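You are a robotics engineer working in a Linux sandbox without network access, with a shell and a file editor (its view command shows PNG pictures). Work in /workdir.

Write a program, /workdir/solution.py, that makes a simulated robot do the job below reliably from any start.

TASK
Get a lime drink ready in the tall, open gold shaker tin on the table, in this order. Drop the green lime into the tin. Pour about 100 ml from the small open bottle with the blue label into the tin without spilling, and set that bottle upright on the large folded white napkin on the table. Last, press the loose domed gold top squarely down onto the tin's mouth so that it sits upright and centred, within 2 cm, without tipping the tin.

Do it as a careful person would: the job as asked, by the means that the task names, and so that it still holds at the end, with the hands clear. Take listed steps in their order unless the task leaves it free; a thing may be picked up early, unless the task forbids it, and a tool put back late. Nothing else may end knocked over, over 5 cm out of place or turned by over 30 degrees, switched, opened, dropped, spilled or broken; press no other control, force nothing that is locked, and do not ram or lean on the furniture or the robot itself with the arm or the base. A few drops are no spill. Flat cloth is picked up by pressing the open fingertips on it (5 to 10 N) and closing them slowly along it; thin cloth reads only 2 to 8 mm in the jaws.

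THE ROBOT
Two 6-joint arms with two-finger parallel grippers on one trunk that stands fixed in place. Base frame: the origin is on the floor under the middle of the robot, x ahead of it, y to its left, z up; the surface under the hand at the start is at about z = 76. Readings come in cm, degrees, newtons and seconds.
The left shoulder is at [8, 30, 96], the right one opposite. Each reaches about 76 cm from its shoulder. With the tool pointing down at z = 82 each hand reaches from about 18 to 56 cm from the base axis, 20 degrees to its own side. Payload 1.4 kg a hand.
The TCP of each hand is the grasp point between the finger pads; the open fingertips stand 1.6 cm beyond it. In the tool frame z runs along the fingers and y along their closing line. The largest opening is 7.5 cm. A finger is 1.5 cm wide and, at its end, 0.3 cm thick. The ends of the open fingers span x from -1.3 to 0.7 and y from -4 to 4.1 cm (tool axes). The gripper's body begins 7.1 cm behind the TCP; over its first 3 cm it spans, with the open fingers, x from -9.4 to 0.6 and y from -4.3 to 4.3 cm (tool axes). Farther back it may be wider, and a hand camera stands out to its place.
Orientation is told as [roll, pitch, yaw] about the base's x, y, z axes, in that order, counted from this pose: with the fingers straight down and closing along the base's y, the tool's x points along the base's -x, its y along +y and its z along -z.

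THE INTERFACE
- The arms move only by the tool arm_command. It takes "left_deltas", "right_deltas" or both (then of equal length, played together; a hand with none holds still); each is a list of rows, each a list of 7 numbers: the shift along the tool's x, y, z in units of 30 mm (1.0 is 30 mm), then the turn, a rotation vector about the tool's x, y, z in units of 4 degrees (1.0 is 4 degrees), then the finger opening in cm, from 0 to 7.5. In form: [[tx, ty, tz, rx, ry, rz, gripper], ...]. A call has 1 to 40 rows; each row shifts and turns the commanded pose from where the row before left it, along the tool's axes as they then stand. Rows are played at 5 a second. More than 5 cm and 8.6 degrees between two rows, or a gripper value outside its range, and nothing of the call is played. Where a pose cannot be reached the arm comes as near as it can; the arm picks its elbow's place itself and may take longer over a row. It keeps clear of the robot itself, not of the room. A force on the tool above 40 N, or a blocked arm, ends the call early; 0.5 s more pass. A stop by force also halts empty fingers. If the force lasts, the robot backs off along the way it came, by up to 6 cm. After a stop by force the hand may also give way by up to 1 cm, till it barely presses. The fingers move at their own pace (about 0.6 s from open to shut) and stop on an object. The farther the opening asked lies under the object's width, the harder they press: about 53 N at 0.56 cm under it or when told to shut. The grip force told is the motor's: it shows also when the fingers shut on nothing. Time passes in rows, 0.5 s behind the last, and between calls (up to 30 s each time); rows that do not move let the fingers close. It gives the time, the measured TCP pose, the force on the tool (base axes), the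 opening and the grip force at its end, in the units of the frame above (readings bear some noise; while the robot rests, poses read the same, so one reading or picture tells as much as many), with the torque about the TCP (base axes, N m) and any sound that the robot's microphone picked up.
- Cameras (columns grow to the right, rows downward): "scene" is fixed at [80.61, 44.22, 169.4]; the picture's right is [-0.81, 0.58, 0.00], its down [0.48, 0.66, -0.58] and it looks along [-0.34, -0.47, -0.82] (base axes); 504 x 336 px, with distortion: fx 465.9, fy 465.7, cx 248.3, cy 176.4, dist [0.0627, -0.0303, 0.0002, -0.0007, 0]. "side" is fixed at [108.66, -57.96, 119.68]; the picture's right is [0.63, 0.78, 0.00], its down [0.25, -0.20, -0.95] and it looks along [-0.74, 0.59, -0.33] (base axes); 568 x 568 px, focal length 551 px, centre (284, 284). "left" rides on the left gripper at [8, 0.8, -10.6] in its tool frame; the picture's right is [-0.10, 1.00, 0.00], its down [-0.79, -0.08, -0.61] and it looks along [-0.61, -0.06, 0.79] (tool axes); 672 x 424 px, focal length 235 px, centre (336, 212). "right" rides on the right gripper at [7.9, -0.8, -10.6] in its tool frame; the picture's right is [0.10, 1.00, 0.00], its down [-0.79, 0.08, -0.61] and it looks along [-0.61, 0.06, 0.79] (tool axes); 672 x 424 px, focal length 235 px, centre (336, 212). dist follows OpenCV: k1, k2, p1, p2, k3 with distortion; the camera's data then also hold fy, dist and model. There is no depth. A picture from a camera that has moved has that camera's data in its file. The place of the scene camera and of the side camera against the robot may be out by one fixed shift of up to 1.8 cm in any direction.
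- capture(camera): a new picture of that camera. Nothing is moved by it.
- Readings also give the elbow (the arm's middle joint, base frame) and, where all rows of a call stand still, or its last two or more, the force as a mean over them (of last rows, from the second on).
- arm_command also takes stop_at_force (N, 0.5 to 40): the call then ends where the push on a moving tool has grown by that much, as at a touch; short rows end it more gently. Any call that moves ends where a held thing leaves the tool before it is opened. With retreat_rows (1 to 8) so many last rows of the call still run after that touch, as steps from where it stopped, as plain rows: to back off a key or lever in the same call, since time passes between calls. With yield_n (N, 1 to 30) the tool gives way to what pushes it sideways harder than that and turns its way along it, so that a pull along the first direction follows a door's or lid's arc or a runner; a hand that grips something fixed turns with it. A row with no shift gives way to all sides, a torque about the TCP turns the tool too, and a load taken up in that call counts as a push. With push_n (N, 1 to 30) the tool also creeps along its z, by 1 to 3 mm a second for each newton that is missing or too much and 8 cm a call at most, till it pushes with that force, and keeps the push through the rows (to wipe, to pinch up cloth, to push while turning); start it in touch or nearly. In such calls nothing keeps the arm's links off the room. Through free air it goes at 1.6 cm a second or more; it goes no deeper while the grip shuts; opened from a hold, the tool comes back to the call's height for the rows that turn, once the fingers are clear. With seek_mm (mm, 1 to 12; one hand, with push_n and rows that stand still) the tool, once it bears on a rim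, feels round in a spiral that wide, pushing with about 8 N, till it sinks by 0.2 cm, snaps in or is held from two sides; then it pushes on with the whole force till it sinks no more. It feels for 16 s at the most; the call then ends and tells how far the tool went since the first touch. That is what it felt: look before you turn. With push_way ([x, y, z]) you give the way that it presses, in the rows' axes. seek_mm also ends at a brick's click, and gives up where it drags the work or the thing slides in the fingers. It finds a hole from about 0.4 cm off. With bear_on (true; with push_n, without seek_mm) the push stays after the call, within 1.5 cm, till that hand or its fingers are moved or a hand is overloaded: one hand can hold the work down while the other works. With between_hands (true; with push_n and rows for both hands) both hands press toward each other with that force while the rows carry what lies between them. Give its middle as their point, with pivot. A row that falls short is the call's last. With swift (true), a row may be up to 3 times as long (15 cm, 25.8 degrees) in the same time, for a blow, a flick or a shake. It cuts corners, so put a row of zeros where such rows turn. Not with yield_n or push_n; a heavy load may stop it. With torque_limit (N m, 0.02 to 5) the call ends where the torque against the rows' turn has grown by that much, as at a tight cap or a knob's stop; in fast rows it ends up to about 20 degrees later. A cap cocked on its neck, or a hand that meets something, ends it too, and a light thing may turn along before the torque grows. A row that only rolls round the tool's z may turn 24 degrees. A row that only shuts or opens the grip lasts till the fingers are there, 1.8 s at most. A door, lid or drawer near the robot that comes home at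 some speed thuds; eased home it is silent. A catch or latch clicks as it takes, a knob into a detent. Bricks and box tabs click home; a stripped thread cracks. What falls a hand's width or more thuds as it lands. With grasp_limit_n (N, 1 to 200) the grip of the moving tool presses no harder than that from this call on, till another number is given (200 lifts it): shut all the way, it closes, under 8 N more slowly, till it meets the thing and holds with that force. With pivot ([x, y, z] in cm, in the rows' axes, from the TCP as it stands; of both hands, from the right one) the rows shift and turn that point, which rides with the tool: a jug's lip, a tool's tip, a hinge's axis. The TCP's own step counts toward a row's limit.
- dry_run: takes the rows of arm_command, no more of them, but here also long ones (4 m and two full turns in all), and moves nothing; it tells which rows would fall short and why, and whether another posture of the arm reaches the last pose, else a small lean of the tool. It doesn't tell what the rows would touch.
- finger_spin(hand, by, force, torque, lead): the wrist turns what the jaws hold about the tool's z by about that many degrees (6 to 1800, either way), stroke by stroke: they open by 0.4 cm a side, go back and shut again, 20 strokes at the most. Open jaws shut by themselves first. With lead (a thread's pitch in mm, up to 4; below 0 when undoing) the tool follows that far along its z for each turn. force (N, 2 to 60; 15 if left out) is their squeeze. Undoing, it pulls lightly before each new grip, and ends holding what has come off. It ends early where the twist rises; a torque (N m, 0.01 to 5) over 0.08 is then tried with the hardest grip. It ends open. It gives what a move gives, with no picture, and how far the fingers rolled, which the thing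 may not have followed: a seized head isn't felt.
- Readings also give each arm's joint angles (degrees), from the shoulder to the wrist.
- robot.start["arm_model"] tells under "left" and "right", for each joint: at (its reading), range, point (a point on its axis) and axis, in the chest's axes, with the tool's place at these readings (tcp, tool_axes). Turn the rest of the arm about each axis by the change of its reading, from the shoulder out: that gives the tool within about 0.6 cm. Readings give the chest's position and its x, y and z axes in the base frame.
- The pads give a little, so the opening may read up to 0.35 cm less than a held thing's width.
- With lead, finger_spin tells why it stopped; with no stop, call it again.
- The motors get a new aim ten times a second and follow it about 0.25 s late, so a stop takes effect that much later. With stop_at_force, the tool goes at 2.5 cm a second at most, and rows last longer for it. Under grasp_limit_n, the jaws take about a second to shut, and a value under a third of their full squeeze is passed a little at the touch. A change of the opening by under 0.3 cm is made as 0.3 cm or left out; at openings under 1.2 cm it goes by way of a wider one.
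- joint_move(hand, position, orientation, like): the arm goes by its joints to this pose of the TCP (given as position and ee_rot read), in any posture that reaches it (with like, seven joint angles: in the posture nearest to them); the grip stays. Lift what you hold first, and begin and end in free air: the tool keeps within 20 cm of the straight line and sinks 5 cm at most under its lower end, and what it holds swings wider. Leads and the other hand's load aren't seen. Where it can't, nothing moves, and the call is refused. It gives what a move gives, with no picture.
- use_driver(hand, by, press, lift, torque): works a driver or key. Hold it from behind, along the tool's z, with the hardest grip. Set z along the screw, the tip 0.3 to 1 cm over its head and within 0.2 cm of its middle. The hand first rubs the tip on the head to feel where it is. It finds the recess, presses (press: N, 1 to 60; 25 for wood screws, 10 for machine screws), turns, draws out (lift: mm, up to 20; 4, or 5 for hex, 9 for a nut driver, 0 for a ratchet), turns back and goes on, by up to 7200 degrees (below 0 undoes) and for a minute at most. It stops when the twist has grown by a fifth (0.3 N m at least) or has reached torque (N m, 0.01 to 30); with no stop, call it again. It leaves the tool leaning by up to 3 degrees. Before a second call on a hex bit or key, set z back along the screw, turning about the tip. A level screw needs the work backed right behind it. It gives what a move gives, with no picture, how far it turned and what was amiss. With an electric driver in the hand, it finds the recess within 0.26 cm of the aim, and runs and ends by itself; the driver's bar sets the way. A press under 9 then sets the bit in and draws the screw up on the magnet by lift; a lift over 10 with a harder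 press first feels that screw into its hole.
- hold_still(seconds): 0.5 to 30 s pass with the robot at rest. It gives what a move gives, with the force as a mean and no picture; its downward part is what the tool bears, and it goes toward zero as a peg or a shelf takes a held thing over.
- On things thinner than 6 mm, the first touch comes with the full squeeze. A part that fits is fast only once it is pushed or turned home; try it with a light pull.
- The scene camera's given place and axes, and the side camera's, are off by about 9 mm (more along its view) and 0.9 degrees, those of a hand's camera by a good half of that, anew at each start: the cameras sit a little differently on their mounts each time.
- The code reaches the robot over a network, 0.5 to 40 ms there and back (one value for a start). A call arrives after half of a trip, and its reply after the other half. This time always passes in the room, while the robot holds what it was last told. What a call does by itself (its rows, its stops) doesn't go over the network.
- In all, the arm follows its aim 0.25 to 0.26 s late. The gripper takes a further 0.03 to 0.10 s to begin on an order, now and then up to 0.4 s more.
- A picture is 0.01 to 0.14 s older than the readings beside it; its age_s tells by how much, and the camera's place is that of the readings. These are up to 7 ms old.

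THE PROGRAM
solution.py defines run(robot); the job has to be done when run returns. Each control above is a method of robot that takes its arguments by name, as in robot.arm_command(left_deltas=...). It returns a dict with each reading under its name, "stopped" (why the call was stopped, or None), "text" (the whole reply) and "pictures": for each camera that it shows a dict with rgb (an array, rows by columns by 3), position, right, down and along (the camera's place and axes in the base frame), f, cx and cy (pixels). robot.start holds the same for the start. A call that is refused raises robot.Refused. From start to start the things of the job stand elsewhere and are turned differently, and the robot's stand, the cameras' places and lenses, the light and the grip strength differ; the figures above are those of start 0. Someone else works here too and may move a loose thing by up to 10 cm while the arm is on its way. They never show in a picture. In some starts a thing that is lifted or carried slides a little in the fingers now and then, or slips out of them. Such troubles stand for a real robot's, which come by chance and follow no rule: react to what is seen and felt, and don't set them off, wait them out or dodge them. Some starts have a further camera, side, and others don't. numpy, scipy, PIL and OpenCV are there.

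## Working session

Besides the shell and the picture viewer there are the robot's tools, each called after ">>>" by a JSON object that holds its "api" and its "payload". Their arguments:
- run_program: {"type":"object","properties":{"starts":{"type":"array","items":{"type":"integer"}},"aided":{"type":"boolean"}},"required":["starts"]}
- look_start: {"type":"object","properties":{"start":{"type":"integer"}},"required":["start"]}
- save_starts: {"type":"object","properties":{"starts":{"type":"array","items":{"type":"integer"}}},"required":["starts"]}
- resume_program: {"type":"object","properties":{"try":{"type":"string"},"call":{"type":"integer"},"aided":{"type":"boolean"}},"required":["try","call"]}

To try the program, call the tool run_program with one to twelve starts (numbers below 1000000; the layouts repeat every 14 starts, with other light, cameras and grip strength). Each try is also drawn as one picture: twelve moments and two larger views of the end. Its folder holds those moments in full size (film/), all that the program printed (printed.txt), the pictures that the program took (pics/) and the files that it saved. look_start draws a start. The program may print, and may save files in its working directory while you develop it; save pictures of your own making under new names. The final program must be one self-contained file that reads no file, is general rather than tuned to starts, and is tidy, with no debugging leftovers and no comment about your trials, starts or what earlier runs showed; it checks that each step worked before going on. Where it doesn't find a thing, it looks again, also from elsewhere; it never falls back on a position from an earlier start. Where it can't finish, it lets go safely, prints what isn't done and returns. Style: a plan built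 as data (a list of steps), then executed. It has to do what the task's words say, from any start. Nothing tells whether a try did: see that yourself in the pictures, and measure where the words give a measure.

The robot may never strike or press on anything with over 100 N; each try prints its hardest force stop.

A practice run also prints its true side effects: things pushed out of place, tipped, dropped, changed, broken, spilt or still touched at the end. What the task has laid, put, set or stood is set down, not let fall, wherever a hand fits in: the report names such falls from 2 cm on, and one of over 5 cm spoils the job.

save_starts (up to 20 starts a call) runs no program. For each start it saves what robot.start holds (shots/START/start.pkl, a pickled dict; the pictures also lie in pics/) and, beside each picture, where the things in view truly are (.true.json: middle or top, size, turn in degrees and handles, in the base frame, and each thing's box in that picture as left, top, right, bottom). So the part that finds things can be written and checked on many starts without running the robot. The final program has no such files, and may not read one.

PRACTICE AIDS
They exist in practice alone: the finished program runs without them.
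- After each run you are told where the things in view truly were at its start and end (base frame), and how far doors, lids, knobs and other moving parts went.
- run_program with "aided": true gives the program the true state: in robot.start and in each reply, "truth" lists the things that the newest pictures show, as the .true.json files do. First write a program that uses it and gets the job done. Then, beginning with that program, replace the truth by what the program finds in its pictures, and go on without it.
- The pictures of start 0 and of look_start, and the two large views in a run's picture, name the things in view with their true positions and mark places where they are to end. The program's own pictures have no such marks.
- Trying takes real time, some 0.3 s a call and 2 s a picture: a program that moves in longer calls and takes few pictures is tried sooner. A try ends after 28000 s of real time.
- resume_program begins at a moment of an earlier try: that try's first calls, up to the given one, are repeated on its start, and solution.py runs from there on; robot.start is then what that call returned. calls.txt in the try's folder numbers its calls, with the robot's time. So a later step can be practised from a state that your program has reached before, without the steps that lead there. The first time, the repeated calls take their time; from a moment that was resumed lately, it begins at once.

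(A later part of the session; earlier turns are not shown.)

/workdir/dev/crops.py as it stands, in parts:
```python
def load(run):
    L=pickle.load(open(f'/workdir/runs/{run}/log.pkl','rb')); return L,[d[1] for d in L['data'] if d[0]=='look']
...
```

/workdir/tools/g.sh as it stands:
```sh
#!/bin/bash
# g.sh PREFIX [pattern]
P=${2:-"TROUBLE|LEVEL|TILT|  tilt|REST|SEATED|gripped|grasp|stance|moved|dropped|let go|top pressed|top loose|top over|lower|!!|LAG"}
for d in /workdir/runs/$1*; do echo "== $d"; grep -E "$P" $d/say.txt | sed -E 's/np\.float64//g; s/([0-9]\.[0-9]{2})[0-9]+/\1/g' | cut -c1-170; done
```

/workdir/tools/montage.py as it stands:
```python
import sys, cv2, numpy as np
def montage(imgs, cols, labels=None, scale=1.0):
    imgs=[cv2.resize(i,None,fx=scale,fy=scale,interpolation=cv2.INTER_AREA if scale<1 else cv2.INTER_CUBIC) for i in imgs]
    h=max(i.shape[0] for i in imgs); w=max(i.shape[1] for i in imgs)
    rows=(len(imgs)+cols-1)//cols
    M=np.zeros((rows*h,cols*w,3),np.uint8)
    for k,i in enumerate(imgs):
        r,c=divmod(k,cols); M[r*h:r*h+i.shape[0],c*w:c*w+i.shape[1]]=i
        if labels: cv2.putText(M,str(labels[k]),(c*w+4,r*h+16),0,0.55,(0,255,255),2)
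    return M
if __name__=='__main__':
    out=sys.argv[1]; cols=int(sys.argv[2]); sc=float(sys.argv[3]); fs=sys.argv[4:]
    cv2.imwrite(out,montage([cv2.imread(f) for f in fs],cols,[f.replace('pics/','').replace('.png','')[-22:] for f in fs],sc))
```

>>> {"api": "run_program", "payload": {"starts": [38,39,40,41,42,43,44,45,46,47,48,49], "aided": true}}

```text
start 38: the program ran to its end; ended at 373 s after 215 calls; force stops 0; side effects: none; picture: runs/032_start38/film.png
truly, at the start (base frame, cm): lime middle [42.8, 10.6, 78.3], turned 100.0 degrees; cocktail shaker middle [46.1, -9.0, 83.1], turned 79.0 degrees; soda water bottle middle [46.1, -24.6, 84.1], turned 159.0 degrees; folded napkin middle [68.6, -16.6, 76.3], turned -133.0 degrees; shaker top middle [57.7, 7.8, 80.6], turned -123.0 degrees; record brush middle [69.0, 25.0, 77.1], turned -98.0 degrees; coaster middle [69.0, 39.0, 76.3], turned -80.0 degrees; coaster middle [69.0, 51.0, 76.3], turned -90.0 degrees; dip dish middle [67.0, -41.0, 78.0], turned -90.0 degrees; middle table drawer middle [56.3, -5.0, 63.9], slid to 0.0 (shut 0.0, open 33.0)
truly, at the end (base frame, cm): lime middle [46.3, -8.9, 79.8], turned 150.0 degrees; cocktail shaker middle [46.2, -9.1, 83.1], turned 79.0 degrees; soda water bottle middle [67.5, -16.8, 84.7], turned 164.0 degrees; folded napkin middle [68.6, -16.6, 76.3], turned -133.0 degrees; shaker top middle [46.1, -9.1, 93.8], turned -143.0 degrees
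truly, parts that move: middle table drawer slides from 0 (shut) to 330 (open) mm: 0 at the start, 0 to 0 on the way, 0 at the end
About 104 of 182 ml have been poured.
The drink is ready.

start 39: the program ran to its end; ended at 362 s after 212 calls; force stops 0; side effects: none; picture: runs/032_start39/film.png
truly, at the start (base frame, cm): lime middle [41.0, 21.6, 78.3], turned 139.0 degrees; cocktail shaker middle [45.5, 0.6, 83.1], turned -18.0 degrees; soda water bottle middle [39.6, -24.8, 84.1], turned -121.0 degrees; folded napkin middle [63.7, -8.5, 76.3], turned -147.0 degrees; shaker top middle [62.9, 10.5, 80.6], turned -78.0 degrees; record brush middle [69.0, 30.0, 77.1], turned -98.0 degrees; coaster middle [69.0, 44.0, 76.3], turned -80.0 degrees; dip dish middle [67.0, -36.0, 78.0], turned -90.0 degrees; coaster middle [69.0, 56.0, 76.3], turned -90.0 degrees; middle table drawer middle [56.3, 0.0, 63.9], slid to 0.0 (shut 0.0, open 33.0); tumbler middle [68.0, -51.0, 80.6], turned -90.0 degrees
truly, at the end (base frame, cm): lime middle [45.6, 0.6, 79.4], turned 175.0 degrees; cocktail shaker middle [45.6, 0.6, 83.1], turned -18.0 degrees; soda water bottle middle [62.9, -8.9, 84.7], turned -144.0 degrees; folded napkin middle [63.7, -8.5, 76.3], turned -147.0 degrees; shaker top middle [45.7, 0.6, 93.8], turned -111.0 degrees
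truly, parts that move: middle table drawer slides from 0 (shut) to 330 (open) mm: 0 at the start, 0 to 0 on the way, 0 at the end
About 91 of 148 ml have been poured.
Could not yet press the top onto the tin: the top is no longer where it was.
The drink is ready.

start 40: the program ran to its end; ended at 393 s after 221 calls; force stops 0; side effects: none; picture: runs/032_start40/film.png
truly, at the start (base frame, cm): lime middle [47.6, 23.5, 78.3], turned 35.0 degrees; cocktail shaker middle [63.9, -0.4, 83.1], turned -165.0 degrees; soda water bottle middle [49.5, -4.2, 84.1], turned 161.0 degrees; folded napkin middle [69.0, -20.0, 76.3], turned -90.0 degrees; shaker top middle [66.0, 14.2, 80.6], turned 142.0 degrees; dip dish middle [72.0, -36.0, 78.0], turned -90.0 degrees; record brush middle [74.0, 30.0, 77.1], turned -98.0 degrees; coaster middle [74.0, 44.0, 76.3], turned -80.0 degrees; tumbler middle [73.0, -51.0, 80.6], turned -90.0 degrees; right table drawer middle [61.3, -58.7, 63.9], slid to 0.0 (shut 0.0, open 33.0); middle table drawer middle [61.3, 0.0, 63.9], slid to 0.0 (shut 0.0, open 33.0); coaster middle [74.0, 56.0, 76.3], turned -90.0 degrees
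truly, at the end (base frame, cm): lime middle [63.9, -0.5, 79.7], turned -27.0 degrees; cocktail shaker middle [63.9, -0.4, 83.1], turned -166.0 degrees; soda water bottle middle [68.1, -20.0, 84.7], turned 139.0 degrees; folded napkin middle [69.0, -20.0, 76.3], turned -90.0 degrees; shaker top middle [63.9, -0.5, 93.8], turned 129.0 degrees
truly, parts that move: right table drawer slides from 0 (shut) to 330 (open) mm: 0 at the start, 0 to 0 on the way, 0 at the end; middle table drawer slides from 0 (shut) to 330 (open) mm: 0 at the start, 0 to 0 on the way, 0 at the end; left table drawer slides from 0 (shut) to 330 (open) mm: 0 at the start, 0 to 0 on the way, 0 at the end
About 105 of 183 ml have been poured.
The drink is ready.

start 41: the program ran to its end; ended at 385 s after 215 calls; force stops 0; side effects: none; picture: runs/032_start41/film.png
truly, at the start (base frame, cm): lime middle [46.3, 1.1, 78.3], turned -50.0 degrees; cocktail shaker middle [54.8, -16.9, 83.1], turned -38.0 degrees; soda water bottle middle [54.6, -33.0, 84.1], turned 8.0 degrees; folded napkin middle [78.1, -19.0, 76.3], turned 83.0 degrees; shaker top middle [51.1, 18.5, 80.6], turned 154.0 degrees; dip dish middle [72.0, -41.0, 78.0], turned -90.0 degrees; record brush middle [74.0, 25.0, 77.1], turned -98.0 degrees; coaster middle [74.0, 39.0, 76.3], turned -80.0 degrees; coaster middle [74.0, 51.0, 76.3], turned -90.0 degrees; tumbler middle [73.0, -56.0, 80.6], turned -90.0 degrees
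truly, at the end (base frame, cm): lime middle [54.9, -16.9, 79.7], turned -52.0 degrees; cocktail shaker middle [54.8, -16.9, 83.1], turned -38.0 degrees; soda water bottle middle [77.2, -19.3, 84.7], turned 36.0 degrees; folded napkin middle [78.1, -19.0, 76.3], turned 83.0 degrees; shaker top middle [54.8, -16.9, 93.8], turned 117.0 degrees
truly, parts that move: middle table drawer slides from 0 (shut) to 330 (open) mm: 0 at the start, 0 to 0 on the way, 0 at the end; right table drawer slides from 0 (shut) to 330 (open) mm: 0 at the start, 0 to 0 on the way, 0 at the end; left table drawer slides from 0 (shut) to 330 (open) mm: 0 at the start, 0 to 0 on the way, 0 at the end
About 102 of 194 ml have been poured.
The drink is ready.

start 42: the program ran to its end; ended at 377 s after 219 calls; force stops 0; side effects: none; picture: runs/032_start42/film.png
truly, at the start (base frame, cm): lime middle [51.0, 6.4, 78.3], turned 76.0 degrees; cocktail shaker middle [62.5, 4.5, 83.1], turned 108.0 degrees; soda water bottle middle [48.7, -12.5, 84.1], turned 171.0 degrees; folded napkin middle [64.0, -15.0, 76.3], turned -90.0 degrees; shaker top middle [44.0, 29.8, 80.6], turned -12.0 degrees; dip dish middle [67.0, -31.0, 78.0], turned -90.0 degrees; record brush middle [69.0, 35.0, 77.1], turned -98.0 degrees; tumbler middle [68.0, -46.0, 80.6], turned -90.0 degrees; coaster middle [69.0, 49.0, 76.3], turned -80.0 degrees; wine glass middle [81.0, -41.0, 86.2], turned -90.0 degrees; coaster middle [69.0, 61.0, 76.3], turned -90.0 degrees
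truly, at the end (base frame, cm): lime middle [62.6, 4.4, 79.3], turned 19.0 degrees; cocktail shaker middle [62.5, 4.5, 83.1], turned 108.0 degrees; soda water bottle middle [63.2, -15.2, 84.7], turned 156.0 degrees; folded napkin middle [64.0, -15.0, 76.3], turned -90.0 degrees; shaker top middle [62.5, 4.5, 93.8], turned -39.0 degrees
truly, parts that move: middle table drawer slides from 0 (shut) to 330 (open) mm: 0 at the start, 0 to 0 on the way, 0 at the end
About 104 of 197 ml have been poured.
The drink is ready.

start 43: the program ran to its end; ended at 243 s after 117 calls; force stops 0; side effects: none; picture: runs/032_start43/film.png
truly, at the start (base frame, cm): lime middle [34.3, 17.2, 78.3], turned -102.0 degrees; cocktail shaker middle [43.4, -4.8, 83.1], turned 151.0 degrees; soda water bottle middle [32.1, -24.5, 84.1], turned 22.0 degrees; folded napkin middle [65.0, -7.2, 76.3], turned 102.0 degrees; shaker top middle [48.9, 22.8, 80.6], turned -60.0 degrees; dip dish middle [62.0, -36.0, 78.0], turned -90.0 degrees; record brush middle [64.0, 30.0, 77.1], turned -98.0 degrees; coaster middle [64.0, 44.0, 76.3], turned -80.0 degrees; tumbler middle [63.0, -51.0, 80.6], turned -90.0 degrees; coaster middle [64.0, 56.0, 76.3], turned -90.0 degrees; wine glass middle [76.0, -46.0, 86.2], turned -90.0 degrees; foil capsule middle [76.9, -17.9, 97.9], turned 90.0 degrees; screw cap middle [77.1, -10.3, 90.0], turned 90.0 degrees; whisky bottle middle [83.5, 26.5, 91.1], turned -102.0 degrees; whisky bottle middle [83.0, 38.5, 94.3], turned -80.0 degrees
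truly, at the end (base frame, cm): lime middle [43.4, -5.0, 79.1], turned -56.0 degrees; cocktail shaker middle [43.4, -4.8, 83.1], turned 151.0 degrees; soda water bottle middle [32.1, -24.5, 84.1], turned 22.0 degrees; folded napkin middle [65.0, -7.2, 76.3], turned 102.0 degrees; shaker top middle [48.9, 22.8, 80.6], turned -60.0 degrees; screw cap middle [76.2, -17.9, 112.7], turned 90.0 degrees
Could not yet pour 100 ml into the tin: the right arm is held up.
Could not yet pour 100 ml into the tin: the right arm is held up.
Could not yet pour 100 ml into the tin: the right arm is held up.
Could not yet pour 100 ml into the tin: the right arm is held up.
Could not yet pour 100 ml into the tin: the right arm is held up.
Could not yet pour 100 ml into the tin: the right arm is held up.
Not done: pour 100 ml into the tin; stand the bottle on the napkin; press the top onto the tin; bring the hands clear.

start 44: the program ran to its end; ended at 428 s after 243 calls; force stops 0; side effects: shaker lid was dropped, not set down; shaker lid was not pressed home; picture: runs/032_start44/film.png
truly, at the start (base frame, cm): lime middle [48.1, 10.6, 78.3], turned 39.0 degrees; cocktail shaker middle [42.9, -6.3, 83.1], turned -60.0 degrees; soda water bottle middle [35.4, -18.2, 84.1], turned -72.0 degrees; folded napkin middle [63.0, -15.3, 76.3], turned -70.0 degrees; shaker top middle [44.4, 21.7, 80.6], turned -83.0 degrees; dip dish middle [62.0, -41.0, 78.0], turned -90.0 degrees; record brush middle [64.0, 25.0, 77.1], turned -98.0 degrees; coaster middle [64.0, 39.0, 76.3], turned -80.0 degrees; coaster middle [64.0, 51.0, 76.3], turned -90.0 degrees; tumbler middle [63.0, -56.0, 80.6], turned -90.0 degrees; foil capsule middle [76.9, -22.9, 97.9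], turned 90.0 degrees; screw cap middle [77.1, -15.3, 90.0], turned 90.0 degrees; wine glass middle [76.0, -51.0, 86.2], turned -90.0 degrees; whisky bottle middle [83.0, 33.5, 94.3], turned -80.0 degrees; screw cap middle [76.2, -7.6, 97.5], turned 90.0 degrees; screw cap middle [76.2, -22.9, 112.7], turned 90.0 degrees
truly, at the end (base frame, cm): lime middle [42.9, -6.3, 79.5], turned -50.0 degrees; cocktail shaker middle [42.9, -6.3, 83.1], turned -60.0 degrees; soda water bottle middle [63.2, -15.5, 84.7], turned -121.0 degrees; folded napkin middle [63.0, -15.3, 76.3], turned -70.0 degrees; shaker top middle [58.3, 28.3, 79.4], turned -22.0 degrees; screw cap middle [76.2, -22.9, 112.7], turned 90.0 degrees
truly, parts that move: middle table drawer slides from 0 (shut) to 330 (open) mm: 0 at the start, 0 to 0 on the way, 0 at the end
About 99 of 157 ml have been poured.
Could not yet stand the bottle on the napkin: the napkin is no longer where it was.
Could not yet press the top onto the tin: stopped in row 10 (left hand): the held thing left the tool; the commanded pose is now the measured one.
Could not yet press the top onto the tin: the fallen top cannot be gripped where it stands.
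Could not yet press the top onto the tin: the fallen top cannot be gripped where it stands.
Could not yet press the top onto the tin: the fallen top cannot be gripped where it stands.
Could not yet press the top onto the tin: the fallen top cannot be gripped where it stands.
Could not yet press the top onto the tin: the fallen top cannot be gripped where it stands.
Not done: press the top onto the tin; bring the hands clear.

start 45: the program ran to its end; ended at 368 s after 216 calls; force stops 0; side effects: none; picture: runs/032_start45/film.png
truly, at the start (base frame, cm): lime middle [34.5, -2.9, 78.3], turned -127.0 degrees; cocktail shaker middle [51.3, -0.1, 83.1], turned 19.0 degrees; soda water bottle middle [41.5, -19.2, 84.1], turned -164.0 degrees; folded napkin middle [69.2, -16.1, 76.3], turned 85.0 degrees; shaker top middle [50.4, 22.4, 80.6], turned 180.0 degrees; dip dish middle [62.0, -36.0, 78.0], turned -90.0 degrees; record brush middle [64.0, 30.0, 77.1], turned -98.0 degrees; coaster middle [64.0, 44.0, 76.3], turned -80.0 degrees; tumbler middle [63.0, -51.0, 80.6], turned -90.0 degrees; coaster middle [64.0, 56.0, 76.3], turned -90.0 degrees; wine glass middle [76.0, -46.0, 86.2], turned -90.0 degrees; foil capsule middle [76.9, -17.9, 97.9], turned 90.0 degrees; screw cap middle [77.1, -10.3, 90.0], turned 90.0 degrees; whisky bottle middle [83.5, 26.5, 91.1], turned -102.0 degrees; whisky bottle middle [83.0, 38.5, 94.3], turned -80.0 degrees
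truly, at the end (base frame, cm): lime middle [51.2, 0.0, 79.6], turned -151.0 degrees; cocktail shaker middle [51.3, -0.1, 83.1], turned 19.0 degrees; soda water bottle middle [68.3, -16.1, 84.7], turned 162.0 degrees; folded napkin middle [69.2, -16.1, 76.3], turned 85.0 degrees; shaker top middle [51.3, -0.2, 93.8], turned 156.0 degrees; screw cap middle [76.2, -17.9, 112.7], turned 90.0 degrees
About 107 of 203 ml have been poured.
The drink is ready.

start 46: the program ran to its end; ended at 378 s after 220 calls; force stops 0; side effects: none; picture: runs/032_start46/film.png
truly, at the start (base frame, cm): lime middle [47.3, 15.7, 78.3], turned -131.0 degrees; cocktail shaker middle [48.0, -4.9, 83.1], turned -146.0 degrees; soda water bottle middle [44.0, -20.9, 84.1], turned 54.0 degrees; folded napkin middle [77.0, -18.6, 76.3], turned -161.0 degrees; shaker top middle [60.0, 10.7, 80.6], turned -174.0 degrees; dip dish middle [72.0, -41.0, 78.0], turned -90.0 degrees; record brush middle [74.0, 25.0, 77.1], turned -98.0 degrees; coaster middle [74.0, 39.0, 76.3], turned -80.0 degrees; coaster middle [74.0, 51.0, 76.3], turned -90.0 degrees; tumbler middle [73.0, -56.0, 80.6], turned -90.0 degrees
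truly, at the end (base frame, cm): lime middle [48.0, -4.8, 78.8], turned 146.0 degrees; cocktail shaker middle [48.0, -4.9, 83.1], turned -146.0 degrees; soda water bottle middle [72.9, -18.8, 84.7], turned 50.0 degrees; folded napkin middle [77.0, -18.6, 76.3], turned -161.0 degrees; shaker top middle [48.0, -5.0, 93.8], turned 166.0 degrees
truly, parts that move: middle table drawer slides from 0 (shut) to 330 (open) mm: 0 at the start, 0 to 0 on the way, 0 at the end; left table drawer slides from 0 (shut) to 330 (open) mm: 0 at the start, 0 to 0 on the way, 0 at the end
About 99 of 181 ml have been poured.
The drink is ready.

start 47: the program ran to its end; ended at 375 s after 214 calls; force stops 0; side effects: none; picture: runs/032_start47/film.png
truly, at the start (base frame, cm): lime middle [41.1, -1.5, 78.3], turned 95.0 degrees; cocktail shaker middle [59.3, 4.1, 83.1], turned -19.0 degrees; soda water bottle middle [52.2, -25.5, 84.1], turned 156.0 degrees; folded napkin middle [72.8, -14.3, 76.3], turned 109.0 degrees; shaker top middle [49.4, 23.8, 80.6], turned -28.0 degrees; dip dish middle [72.0, -36.0, 78.0], turned -90.0 degrees; record brush middle [74.0, 30.0, 77.1], turned -98.0 degrees; coaster middle [74.0, 44.0, 76.3], turned -80.0 degrees; tumbler middle [73.0, -51.0, 80.6], turned -90.0 degrees; coaster middle [74.0, 56.0, 76.3], turned -90.0 degrees
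truly, at the end (base frame, cm): lime middle [59.4, 3.9, 79.7], turned 42.0 degrees; cocktail shaker middle [59.3, 4.1, 83.1], turned -19.0 degrees; soda water bottle middle [72.6, -14.2, 84.7], turned 148.0 degrees; folded napkin middle [72.8, -14.3, 76.3], turned 109.0 degrees; shaker top middle [59.3, 4.0, 93.8], turned -44.0 degrees
truly, parts that move: middle table drawer slides from 0 (shut) to 330 (open) mm: 0 at the start, 0 to 0 on the way, 0 at the end; right table drawer slides from 0 (shut) to 330 (open) mm: 0 at the start, 0 to 0 on the way, 0 at the end; left table drawer slides from 0 (shut) to 330 (open) mm: 0 at the start, 0 to 0 on the way, 0 at the end
About 117 of 195 ml have been poured.
The drink is ready.

start 48: the program ran to its end; ended at 384 s after 213 calls; force stops 0; side effects: none; picture: runs/032_start48/film.png
truly, at the start (base frame, cm): lime middle [43.6, 9.6, 78.3], turned 62.0 degrees; cocktail shaker middle [45.1, -11.6, 83.1], turned 1.0 degrees; soda water bottle middle [55.7, -10.6, 84.1], turned -56.0 degrees; folded napkin middle [76.6, -17.2, 76.3], turned 11.0 degrees; shaker top middle [56.3, 19.4, 80.6], turned 120.0 degrees; dip dish middle [72.0, -41.0, 78.0], turned -90.0 degrees; record brush middle [74.0, 25.0, 77.1], turned -98.0 degrees; coaster middle [74.0, 39.0, 76.3], turned -80.0 degrees; coaster middle [74.0, 51.0, 76.3], turned -90.0 degrees; tumbler middle [73.0, -56.0, 80.6], turned -90.0 degrees
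truly, at the end (base frame, cm): lime middle [45.1, -11.7, 79.7], turned -34.0 degrees; cocktail shaker middle [45.1, -11.6, 83.1], turned 1.0 degrees; soda water bottle middle [75.1, -17.7, 84.7], turned -137.0 degrees; folded napkin middle [76.6, -17.2, 76.3], turned 11.0 degrees; shaker top middle [45.1, -11.7, 93.8], turned 42.0 degrees
truly, parts that move: middle table drawer slides from 0 (shut) to 330 (open) mm: 0 at the start, 0 to 0 on the way, 0 at the end; left table drawer slides from 0 (shut) to 330 (open) mm: 0 at the start, 0 to 0 on the way, 0 at the end
About 98 of 184 ml have been poured.
The drink is ready.

start 49: the program ran to its end; ended at 364 s after 208 calls; force stops 0; side effects: none; picture: runs/032_start49/film.png
truly, at the start (base frame, cm): lime middle [50.9, 13.1, 78.3], turned -98.0 degrees; cocktail shaker middle [44.9, 0.5, 83.1], turned -84.0 degrees; soda water bottle middle [51.2, -24.8, 84.1], turned 70.0 degrees; folded napkin middle [70.4, -10.9, 76.3], turned 62.0 degrees; shaker top middle [65.3, 8.6, 80.6], turned -88.0 degrees; dip dish middle [67.0, -36.0, 78.0], turned -90.0 degrees; record brush middle [69.0, 30.0, 77.1], turned -98.0 degrees; coaster middle [69.0, 44.0, 76.3], turned -80.0 degrees; tumbler middle [68.0, -51.0, 80.6], turned -90.0 degrees; coaster middle [69.0, 56.0, 76.3], turned -90.0 degrees; wine glass middle [81.0, -46.0, 86.2], turned -90.0 degrees; foil capsule middle [81.9, -17.9, 97.9], turned 90.0 degrees
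truly, at the end (base frame, cm): lime middle [44.7, 0.4, 79.0], turned -103.0 degrees; cocktail shaker middle [44.8, 0.4, 83.1], turned -84.0 degrees; soda water bottle middle [69.6, -10.9, 84.7], turned 85.0 degrees; folded napkin middle [70.4, -10.9, 76.3], turned 62.0 degrees; shaker top middle [44.8, 0.5, 93.8], turned -102.0 degrees
About 108 of 165 ml have been poured.
The drink is ready.
```

```bash
cd /workdir; tools/g.sh 032 "LEVEL|TILT|REST" | paste - - - - | sed -E 's/\[\(\(.*\)\)\]//; s/\/workdir\/runs\///' | cut -c1-220; echo; sed -n '/LEVEL/,$p' runs/032_start43/say.txt | sed -E 's/np\.float64//g; s/([0-9]\.[0-9]{2})[0-9]+/\1/g' | cut -c1-170 | head -24; echo ==44;  sed -n '/REST/,$p' runs/032_start44/say.txt | sed -E 's/np\.float64//g; s/([0-9]\.[0-9]{2})[0-9]+/\1/g' | cut -c1-150 | grep -v "look" | head -30
```

```text
== 032_start38	[119.7] LEVEL 181.69 0.90 	[211.1] TILT 88.89 89.03 101.39 ([49.6, -0.6, 98.4], 89, [94.6, 102.2])	[222.7] REST 101.39 104.06 0.67
== 032_start39	[112.5] LEVEL 148.10 0.99 	[195.9] TILT 92.50 92.32 98.47 ([52.1, -5.3, 99.2], 92, [95.6, 102.7])	[207.8] REST 98.47 90.90 0.49
== 032_start40	[129.4] LEVEL 182.66 0.90 	[216.2] TILT 88.79 88.72 99.33 ([59.9, 7.9, 98.6], 89, [94.6, 102.6])	[227.8] REST 99.33 105.03 0.70
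== 032_start41	[122.7] LEVEL 193.59 0.83 	[209.2] TILT 87.67 87.91 102.30 ([58.5, -8.7, 97.3], 88, [93.8, 100.9])	[220.8] REST 102.30 101.66 0.47
== 032_start42	[109.5] LEVEL 196.80 0.74 	[196.7] TILT 87.35 87.01 96.66 ([56.3, 11.6, 98.6], 87, [94.4, 102.7])	[208.2] REST 96.66 103.85 0.43
== 032_start43	[141.6] LEVEL 171.59 1.00 
[188.9] TILT 91.47 91.39 99.31 ([52.3, -7.7, 97.9], 91, [93.9, 102.0])	[200.5] REST 99.31 None 0.10	== 032_start45	[117.9] LEVEL 202.55 0.56 
[201.7] TILT 86.77 86.71 99.37 ([47.7, 8.6, 98.5], 87, [94.3, 102.7])	[213.3] REST 99.37 106.54 0.54	== 032_start46	[115.9] LEVEL 180.70 1.02 
[224.3] TILT 88.99 89.03 100.43 ([53.9, -11.7, 97.5], 89, [93.5, 101.5])	[235.8] REST 100.43 98.99 0.79	== 032_start47	[125.2] LEVEL 195.22 0.74 
[214.5] TILT 87.51 87.45 99.47 ([55.5, 13.1, 98.5], 88, [94.3, 102.6])	[226.2] REST 99.47 116.58 0.45	== 032_start48	[127.4] LEVEL 183.63 0.89 
[216.6] TILT 88.69 88.50 98.18 ([50.4, -4.3, 97.3], 88, [93.3, 101.3])	[228.1] REST 98.18 None -0.26	== 032_start49	[116.6] LEVEL 165.46 0.86 
[204.8] TILT 90.58 90.79 101.96 ([42.0, 9.4, 97.5], 91, [93.8, 101.2])	[215.3] REST 101.96 108.26 0.59		

[141.6] LEVEL 171.59 1.00 [((170.0), (0.9)), ((172.0), (1.04)), ((173.0), (1.09))]
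[144.8] LAG right [ 0.31 -1.07  1.44 -0.84 -0.72  3.39]
[144.8] look 33 r tin[ 0.1 -0.  -0. ] nap[ 0.3 -0.  -0.1] bot[ 0.2 -0.1  0. ] | top 0.40/0.73 top 0.40/0.73 top 0.40/0.73 top 0.25/0.50 bot 0.74/0.74
[144.8] grasp bottle right 61 20 [-0.2  -0.37  0.91]
[148.7] LAG right [-0.08 -3.09  1.81 -4.21 -0.26  6.44]
[149.7] TROUBLE pour 100 ml into the tin the right arm is held up
[158.6] LAG right [ 0.16 -0.63  0.68 -0.46 -0.63  3.3 ]
[158.6] look 34 r tin[ 0.2 -0.  -0. ] nap[ 0.3 -0.  -0.1] bot[ 0.2 -0.1  0. ] | top 0.26/0.70 top 0.26/0.70 top 0.26/0.70 top 0.15/0.44 bot 0.74/0.74
[158.6] grasp bottle right 62 20 [-0.2  -0.37  0.91]
[164.1] LAG right [-0.62 -3.29  2.4  -4.08 -0.35  5.81]
[165.2] LAG right [-0.55 -3.21  2.34 -4.02 -0.35  5.73]
[165.2] look 35 r nap[ 0.4  0.  -0.1] | tin 0.11/0.24 top 0.31/0.61 top 0.33/0.64 top 0.31/0.61 top 0.33/0.64 top 0.19/0.40
[165.2] look 36 l tin[ 0.2 -0.  -0. ] top[0.3 0.2 0.1] nap[ 0.4  0.  -0.1] | 
[171.4]     moved bottle 14.0 1.1
[171.4] look 37 l tin[ 0.2 -0.  -0. ] nap[ 0.4  0.  -0.1] bot[ 0.7 -1.   0. ] | bot 0.69/0.69 bot 0.67/0.67 bot 0.65/0.65 bot 0.67/0.67 bot 0.53/0.53
[178.6] LAG right [-0.52 -3.82  2.75 -4.76 -0.73  6.39]
[179.5] TROUBLE pour 100 ml into the tin the right arm is held up
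[182.3] LAG right [-0.1  -2.74  3.31 -5.45 -0.14  6.99]
[190.4] LAG right [ 1.93 -0.5  -0.34  0.8  -2.26  4.27]
[190.4] look 38 r tin[ 0.2 -0.  -0. ] top[0.3 0.2 0.1] nap[ 0.4  0.  -0.1] bot[ 0.4 -0.4  0. ] | 
[190.4] grasp bottle right 61 20 [-0.21 -0.37  0.91]
[195.2] LAG right [ 0.43 -3.48  2.86 -6.51  0.03  8.62]
[196.3] TROUBLE pour 100 ml into the tin the right arm is held up
[205.1] LAG right [ 0.   -0.76  0.77 -0.09 -0.67  3.02]
==44
[200.5] REST 99.31 None 0.10
[210.2]     moved napkin 56.2 3.2
[213.9] TROUBLE stand the bottle on the napkin the napkin is no longer where it was
[243.5]    lower [ 0.13 -0.07  0.56]
[244.7]    lower [ 0.36 -0.02  1.05]
[245.6] let go bottle [ 62.33 -15.82  77.58] 1.9 ([61.8, -15.8, 85.0], 10, [76.3, 93.6])
[263.8] grasp top left -12 40 [-0.87  0.19  0.45]
[284.8] gripped top 4.47 off centre [ 0.1  -0.06  0.03] square 0.08
[299.3] !! ['heard: thud', 'stopped in row 10 (left hand): the held thing left the tool; the commanded pose is now the measured one']
[302.2] TROUBLE press the top onto the tin stopped in row 10 (left hand): the held thing left the tool; the commanded pose is now the measured one
[304.6] let go top [44.66  8.9  94.29] 1.6 ([58.3, 28.3, 79.4], 104, [73.1, 85.7])
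[311.2]     found fallen top [58.  27.6 76. ] 0.85
[336.4] find top Counter({'tin': 6, 'fallen top': 5, 'napkin': 4, 'bottle': 2})
[336.4] TROUBLE press the top onto the tin the fallen top cannot be gripped where it stands
[360.0] find top Counter({'tin': 6, 'fallen top': 6, 'napkin': 4, 'bottle': 2})
[360.0] TROUBLE press the top onto the tin the fallen top cannot be gripped where it stands
[380.3]     moved fallen top 22.7 5.0
[383.2] find top Counter({'tin': 6, 'fallen top': 6, 'napkin': 4, 'bottle': 2})
[383.2] TROUBLE press the top onto the tin the fallen top cannot be gripped where it stands
[405.3] find top Counter({'tin': 6, 'fallen top': 6, 'napkin': 4, 'bottle': 2})
[405.3] TROUBLE press the top onto the tin the fallen top cannot be gripped where it stands
[428.2] find top Counter({'tin': 6, 'fallen top': 5, 'napkin': 4, 'bottle': 2})
[428.2] TROUBLE press the top onto the tin the fallen top cannot be gripped where it stands
```

View /workdir/runs/032_start43/film.png

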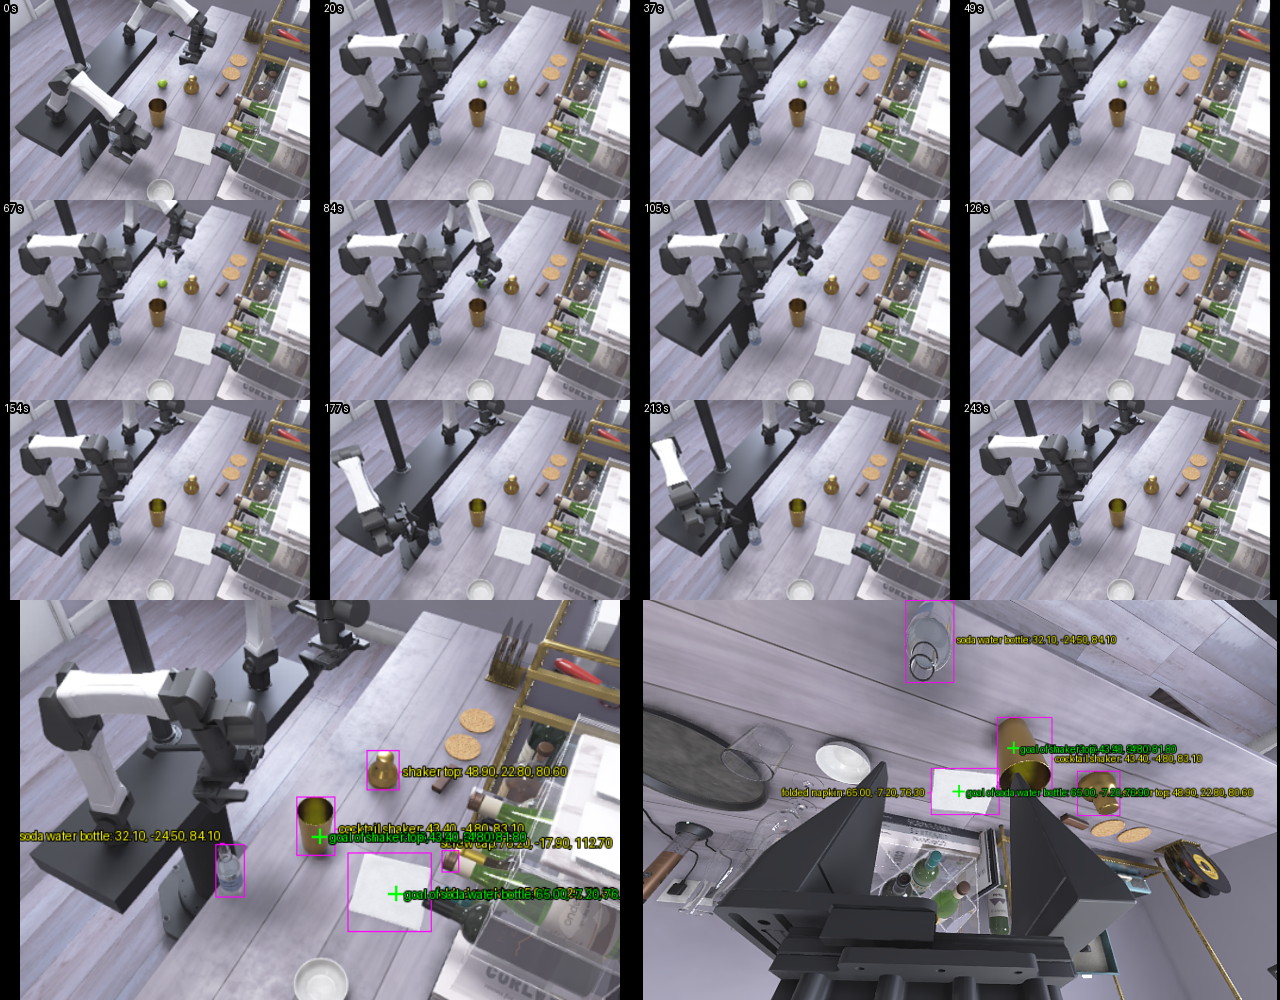

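```bash
cd /workdir && cat dev/off.py; cat > dev/t38.py <<'E'
exec(open('/workdir/dev/off.py').read())
import glob
np.set_printoptions(precision=1,suppress=True,linewidth=200)
rows=[]
for f in sorted(glob.glob('/workdir/runs/02[4-9]_*/log.pkl')+glob.glob('/workdir/runs/03*/log.pkl')):
    L=pickle.load(open(f,'rb'))
    for d in L['data']:
        if d[0]=='move':
            rows.append((f.split('/')[-2],d[1],d[2][-1],d[3],d[4],d[5]))
    if 'start43' in f: print(L['start']['arm_model']['right']['range'])
pickle.dump(rows,open('/workdir/out/moves.pkl','wb'))
for r in rows:
    lag=r[3]-r[2]
    if np.abs(lag).max()>2.6 and r[5][2]<=0: print(r[0],r[1],'target',r[2],'lag',lag,'cmd-target',r[4]-r[2])
E
python3 dev/t38.py | cut -c1-200 | head -70
```

```text
import sys,glob,pickle; sys.path[:0]=['/workdir/tools','/workdir/dev']
from montage import montage
for f in sorted(glob.glob('/workdir/src/*.py'))+['/workdir/dev/dbg.py']:
    exec(compile(open(f).read(),f,'exec'))
class Fake:
    def __init__(s,start): s.start=start
[[-148.0, 173.0], [-88.0, 118.0], [0.0, 0.0], [2.0, 175.0], [-88.0, 88.0], [2.0, 178.0], [-118.0, 118.0]]
024_start6 right target [  5.2  54.7  62.1  49.   71.4 -77. ] lag [ 0.1  1.   2.4 -3.2  0.   1.8] cmd-target [ 0.1 -0.7  0.1 -0.9  2.5  0.3]
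026_start26 right target [ 40.7  56.3  54.4   3.5 -22.2   6.7] lag [-0.5 -0.4  0.8 -2.7  0.4  0.7] cmd-target [-0.1 -0.6 -0.5 -4.7 -0.4  0.4]
032_start43 right target [ 14.2 -44.1 136.9  55.1  -0.9   0.2] lag [ 1.7  1.1 -0.8  0.8 -2.   4.1] cmd-target [ 0.  0.  0. -0.  0.  0.]
032_start43 right target [-13.3 -32.6 131.5  60.5  24.4 -53.1] lag [ 1.5 -1.2  1.1 -0.7 -1.7  4.3] cmd-target [-0.  0.  0. -0. -0. -0.]
032_start43 right target [-19.4 -18.  122.7  68.   29.8 -81.8] lag [ 0.3 -1.1  1.4 -0.8 -0.7  3.4] cmd-target [ 0.  0.  0. -0. -0.  0.]
032_start43 right target [ -34.9  -11.   122.6   83.5   69.1 -110.6] lag [-0.1 -3.1  1.8 -4.2 -0.3  6.4] cmd-target [ 0. -0.  0. -0. -0.  0.]
032_start43 right target [-19.9 -10.9 117.5  72.1  30.2 -93.8] lag [ 0.2 -0.6  0.7 -0.5 -0.6  3.3] cmd-target [ 0.  0.  0. -0. -0.  0.]
032_start43 right target [ -34.9   -7.2  133.7   68.6   69.  -110.5] lag [-0.6 -3.3  2.4 -4.1 -0.3  5.8] cmd-target [ 0.  0.  0. -0. -0.  0.]
032_start43 right target [ -34.9   -7.2  133.7   68.6   69.  -110.5] lag [-0.5 -3.2  2.3 -4.  -0.4  5.7] cmd-target [-0.  0.  0. -0. -0. -0.]
032_start43 right target [ -31.3   -3.9  139.7   50.1   69.8 -100.5] lag [-0.5 -3.8  2.8 -4.8 -0.7  6.4] cmd-target [ 0.  0.  0. -0. -0.  0.]
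032_start43 right target [-31.8 -15.  128.6  66.3  69.1 -93.9] lag [-0.1 -2.7  3.3 -5.5 -0.1  7. ] cmd-target [ 0.  0.  0. -0. -0.  0.]
032_start43 right target [ -8.  -38.2 134.3  57.3  17.9 -35.7] lag [ 1.9 -0.5 -0.3  0.8 -2.3  4.3] cmd-target [ 0.  0.  0. -0. -0.  0.]
032_start43 right target [ -20.4  -11.8  123.3   80.7   69.4 -107.2] lag [ 0.4 -3.5  2.9 -6.5  0.   8.6] cmd-target [ 0. -0.  0. -0. -0. -0.]
032_start43 right target [-20.3 -10.9 117.3  72.2  30.1 -93.5] lag [ 0.  -0.8  0.8 -0.1 -0.7  3. ] cmd-target [-0.  0.  0. -0. -0. -0.]
032_start43 right target [-35.4 -15.4 139.5  57.9  69.9 -96.4] lag [ 0.3 -3.5  2.3 -4.7 -0.8  7.2] cmd-target [-0.  0.  0. -0. -0. -0.]
032_start43 right target [-35.  -22.4 125.5  72.7  69.1 -88.9] lag [ 0.3 -3.1  2.6 -5.4 -0.3  7.5] cmd-target [ 0.  0.  0. -0. -0.  0.]
032_start43 right target [-19.5 -18.2 122.7  68.1  29.6 -81.2] lag [ 0.1 -0.7  0.5 -0.4 -0.7  3.1] cmd-target [ 0.  0.  0. -0. -0.  0.]
032_start43 right target [ -34.9  -11.3  123.    82.4   69.1 -109.2] lag [-0.2 -2.6  1.7 -4.2 -0.3  6. ] cmd-target [ 0. -0.  0. -0. -0. -0.]
032_start43 right target [-17.3 -25.6 127.5  64.1  27.8 -67.6] lag [ 0.7 -0.7  0.5 -0.4 -1.2  3.5] cmd-target [ 0.  0.  0. -0. -0.  0.]
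032_start43 right target [ -34.9  -11.4  123.    82.4   69.1 -109.3] lag [-0.1 -3.2  2.7 -4.7 -0.5  6.7] cmd-target [ 0. -0.  0. -0. -0.  0.]
032_start49 right target [ 58.7  27.2 104.1 -14.8 -37.2  15.8] lag [-0.4 -0.6  1.2 -3.   0.4  0.5] cmd-target [-0.1 -0.4 -0.6 -3.7 -0.7  0.5]
```

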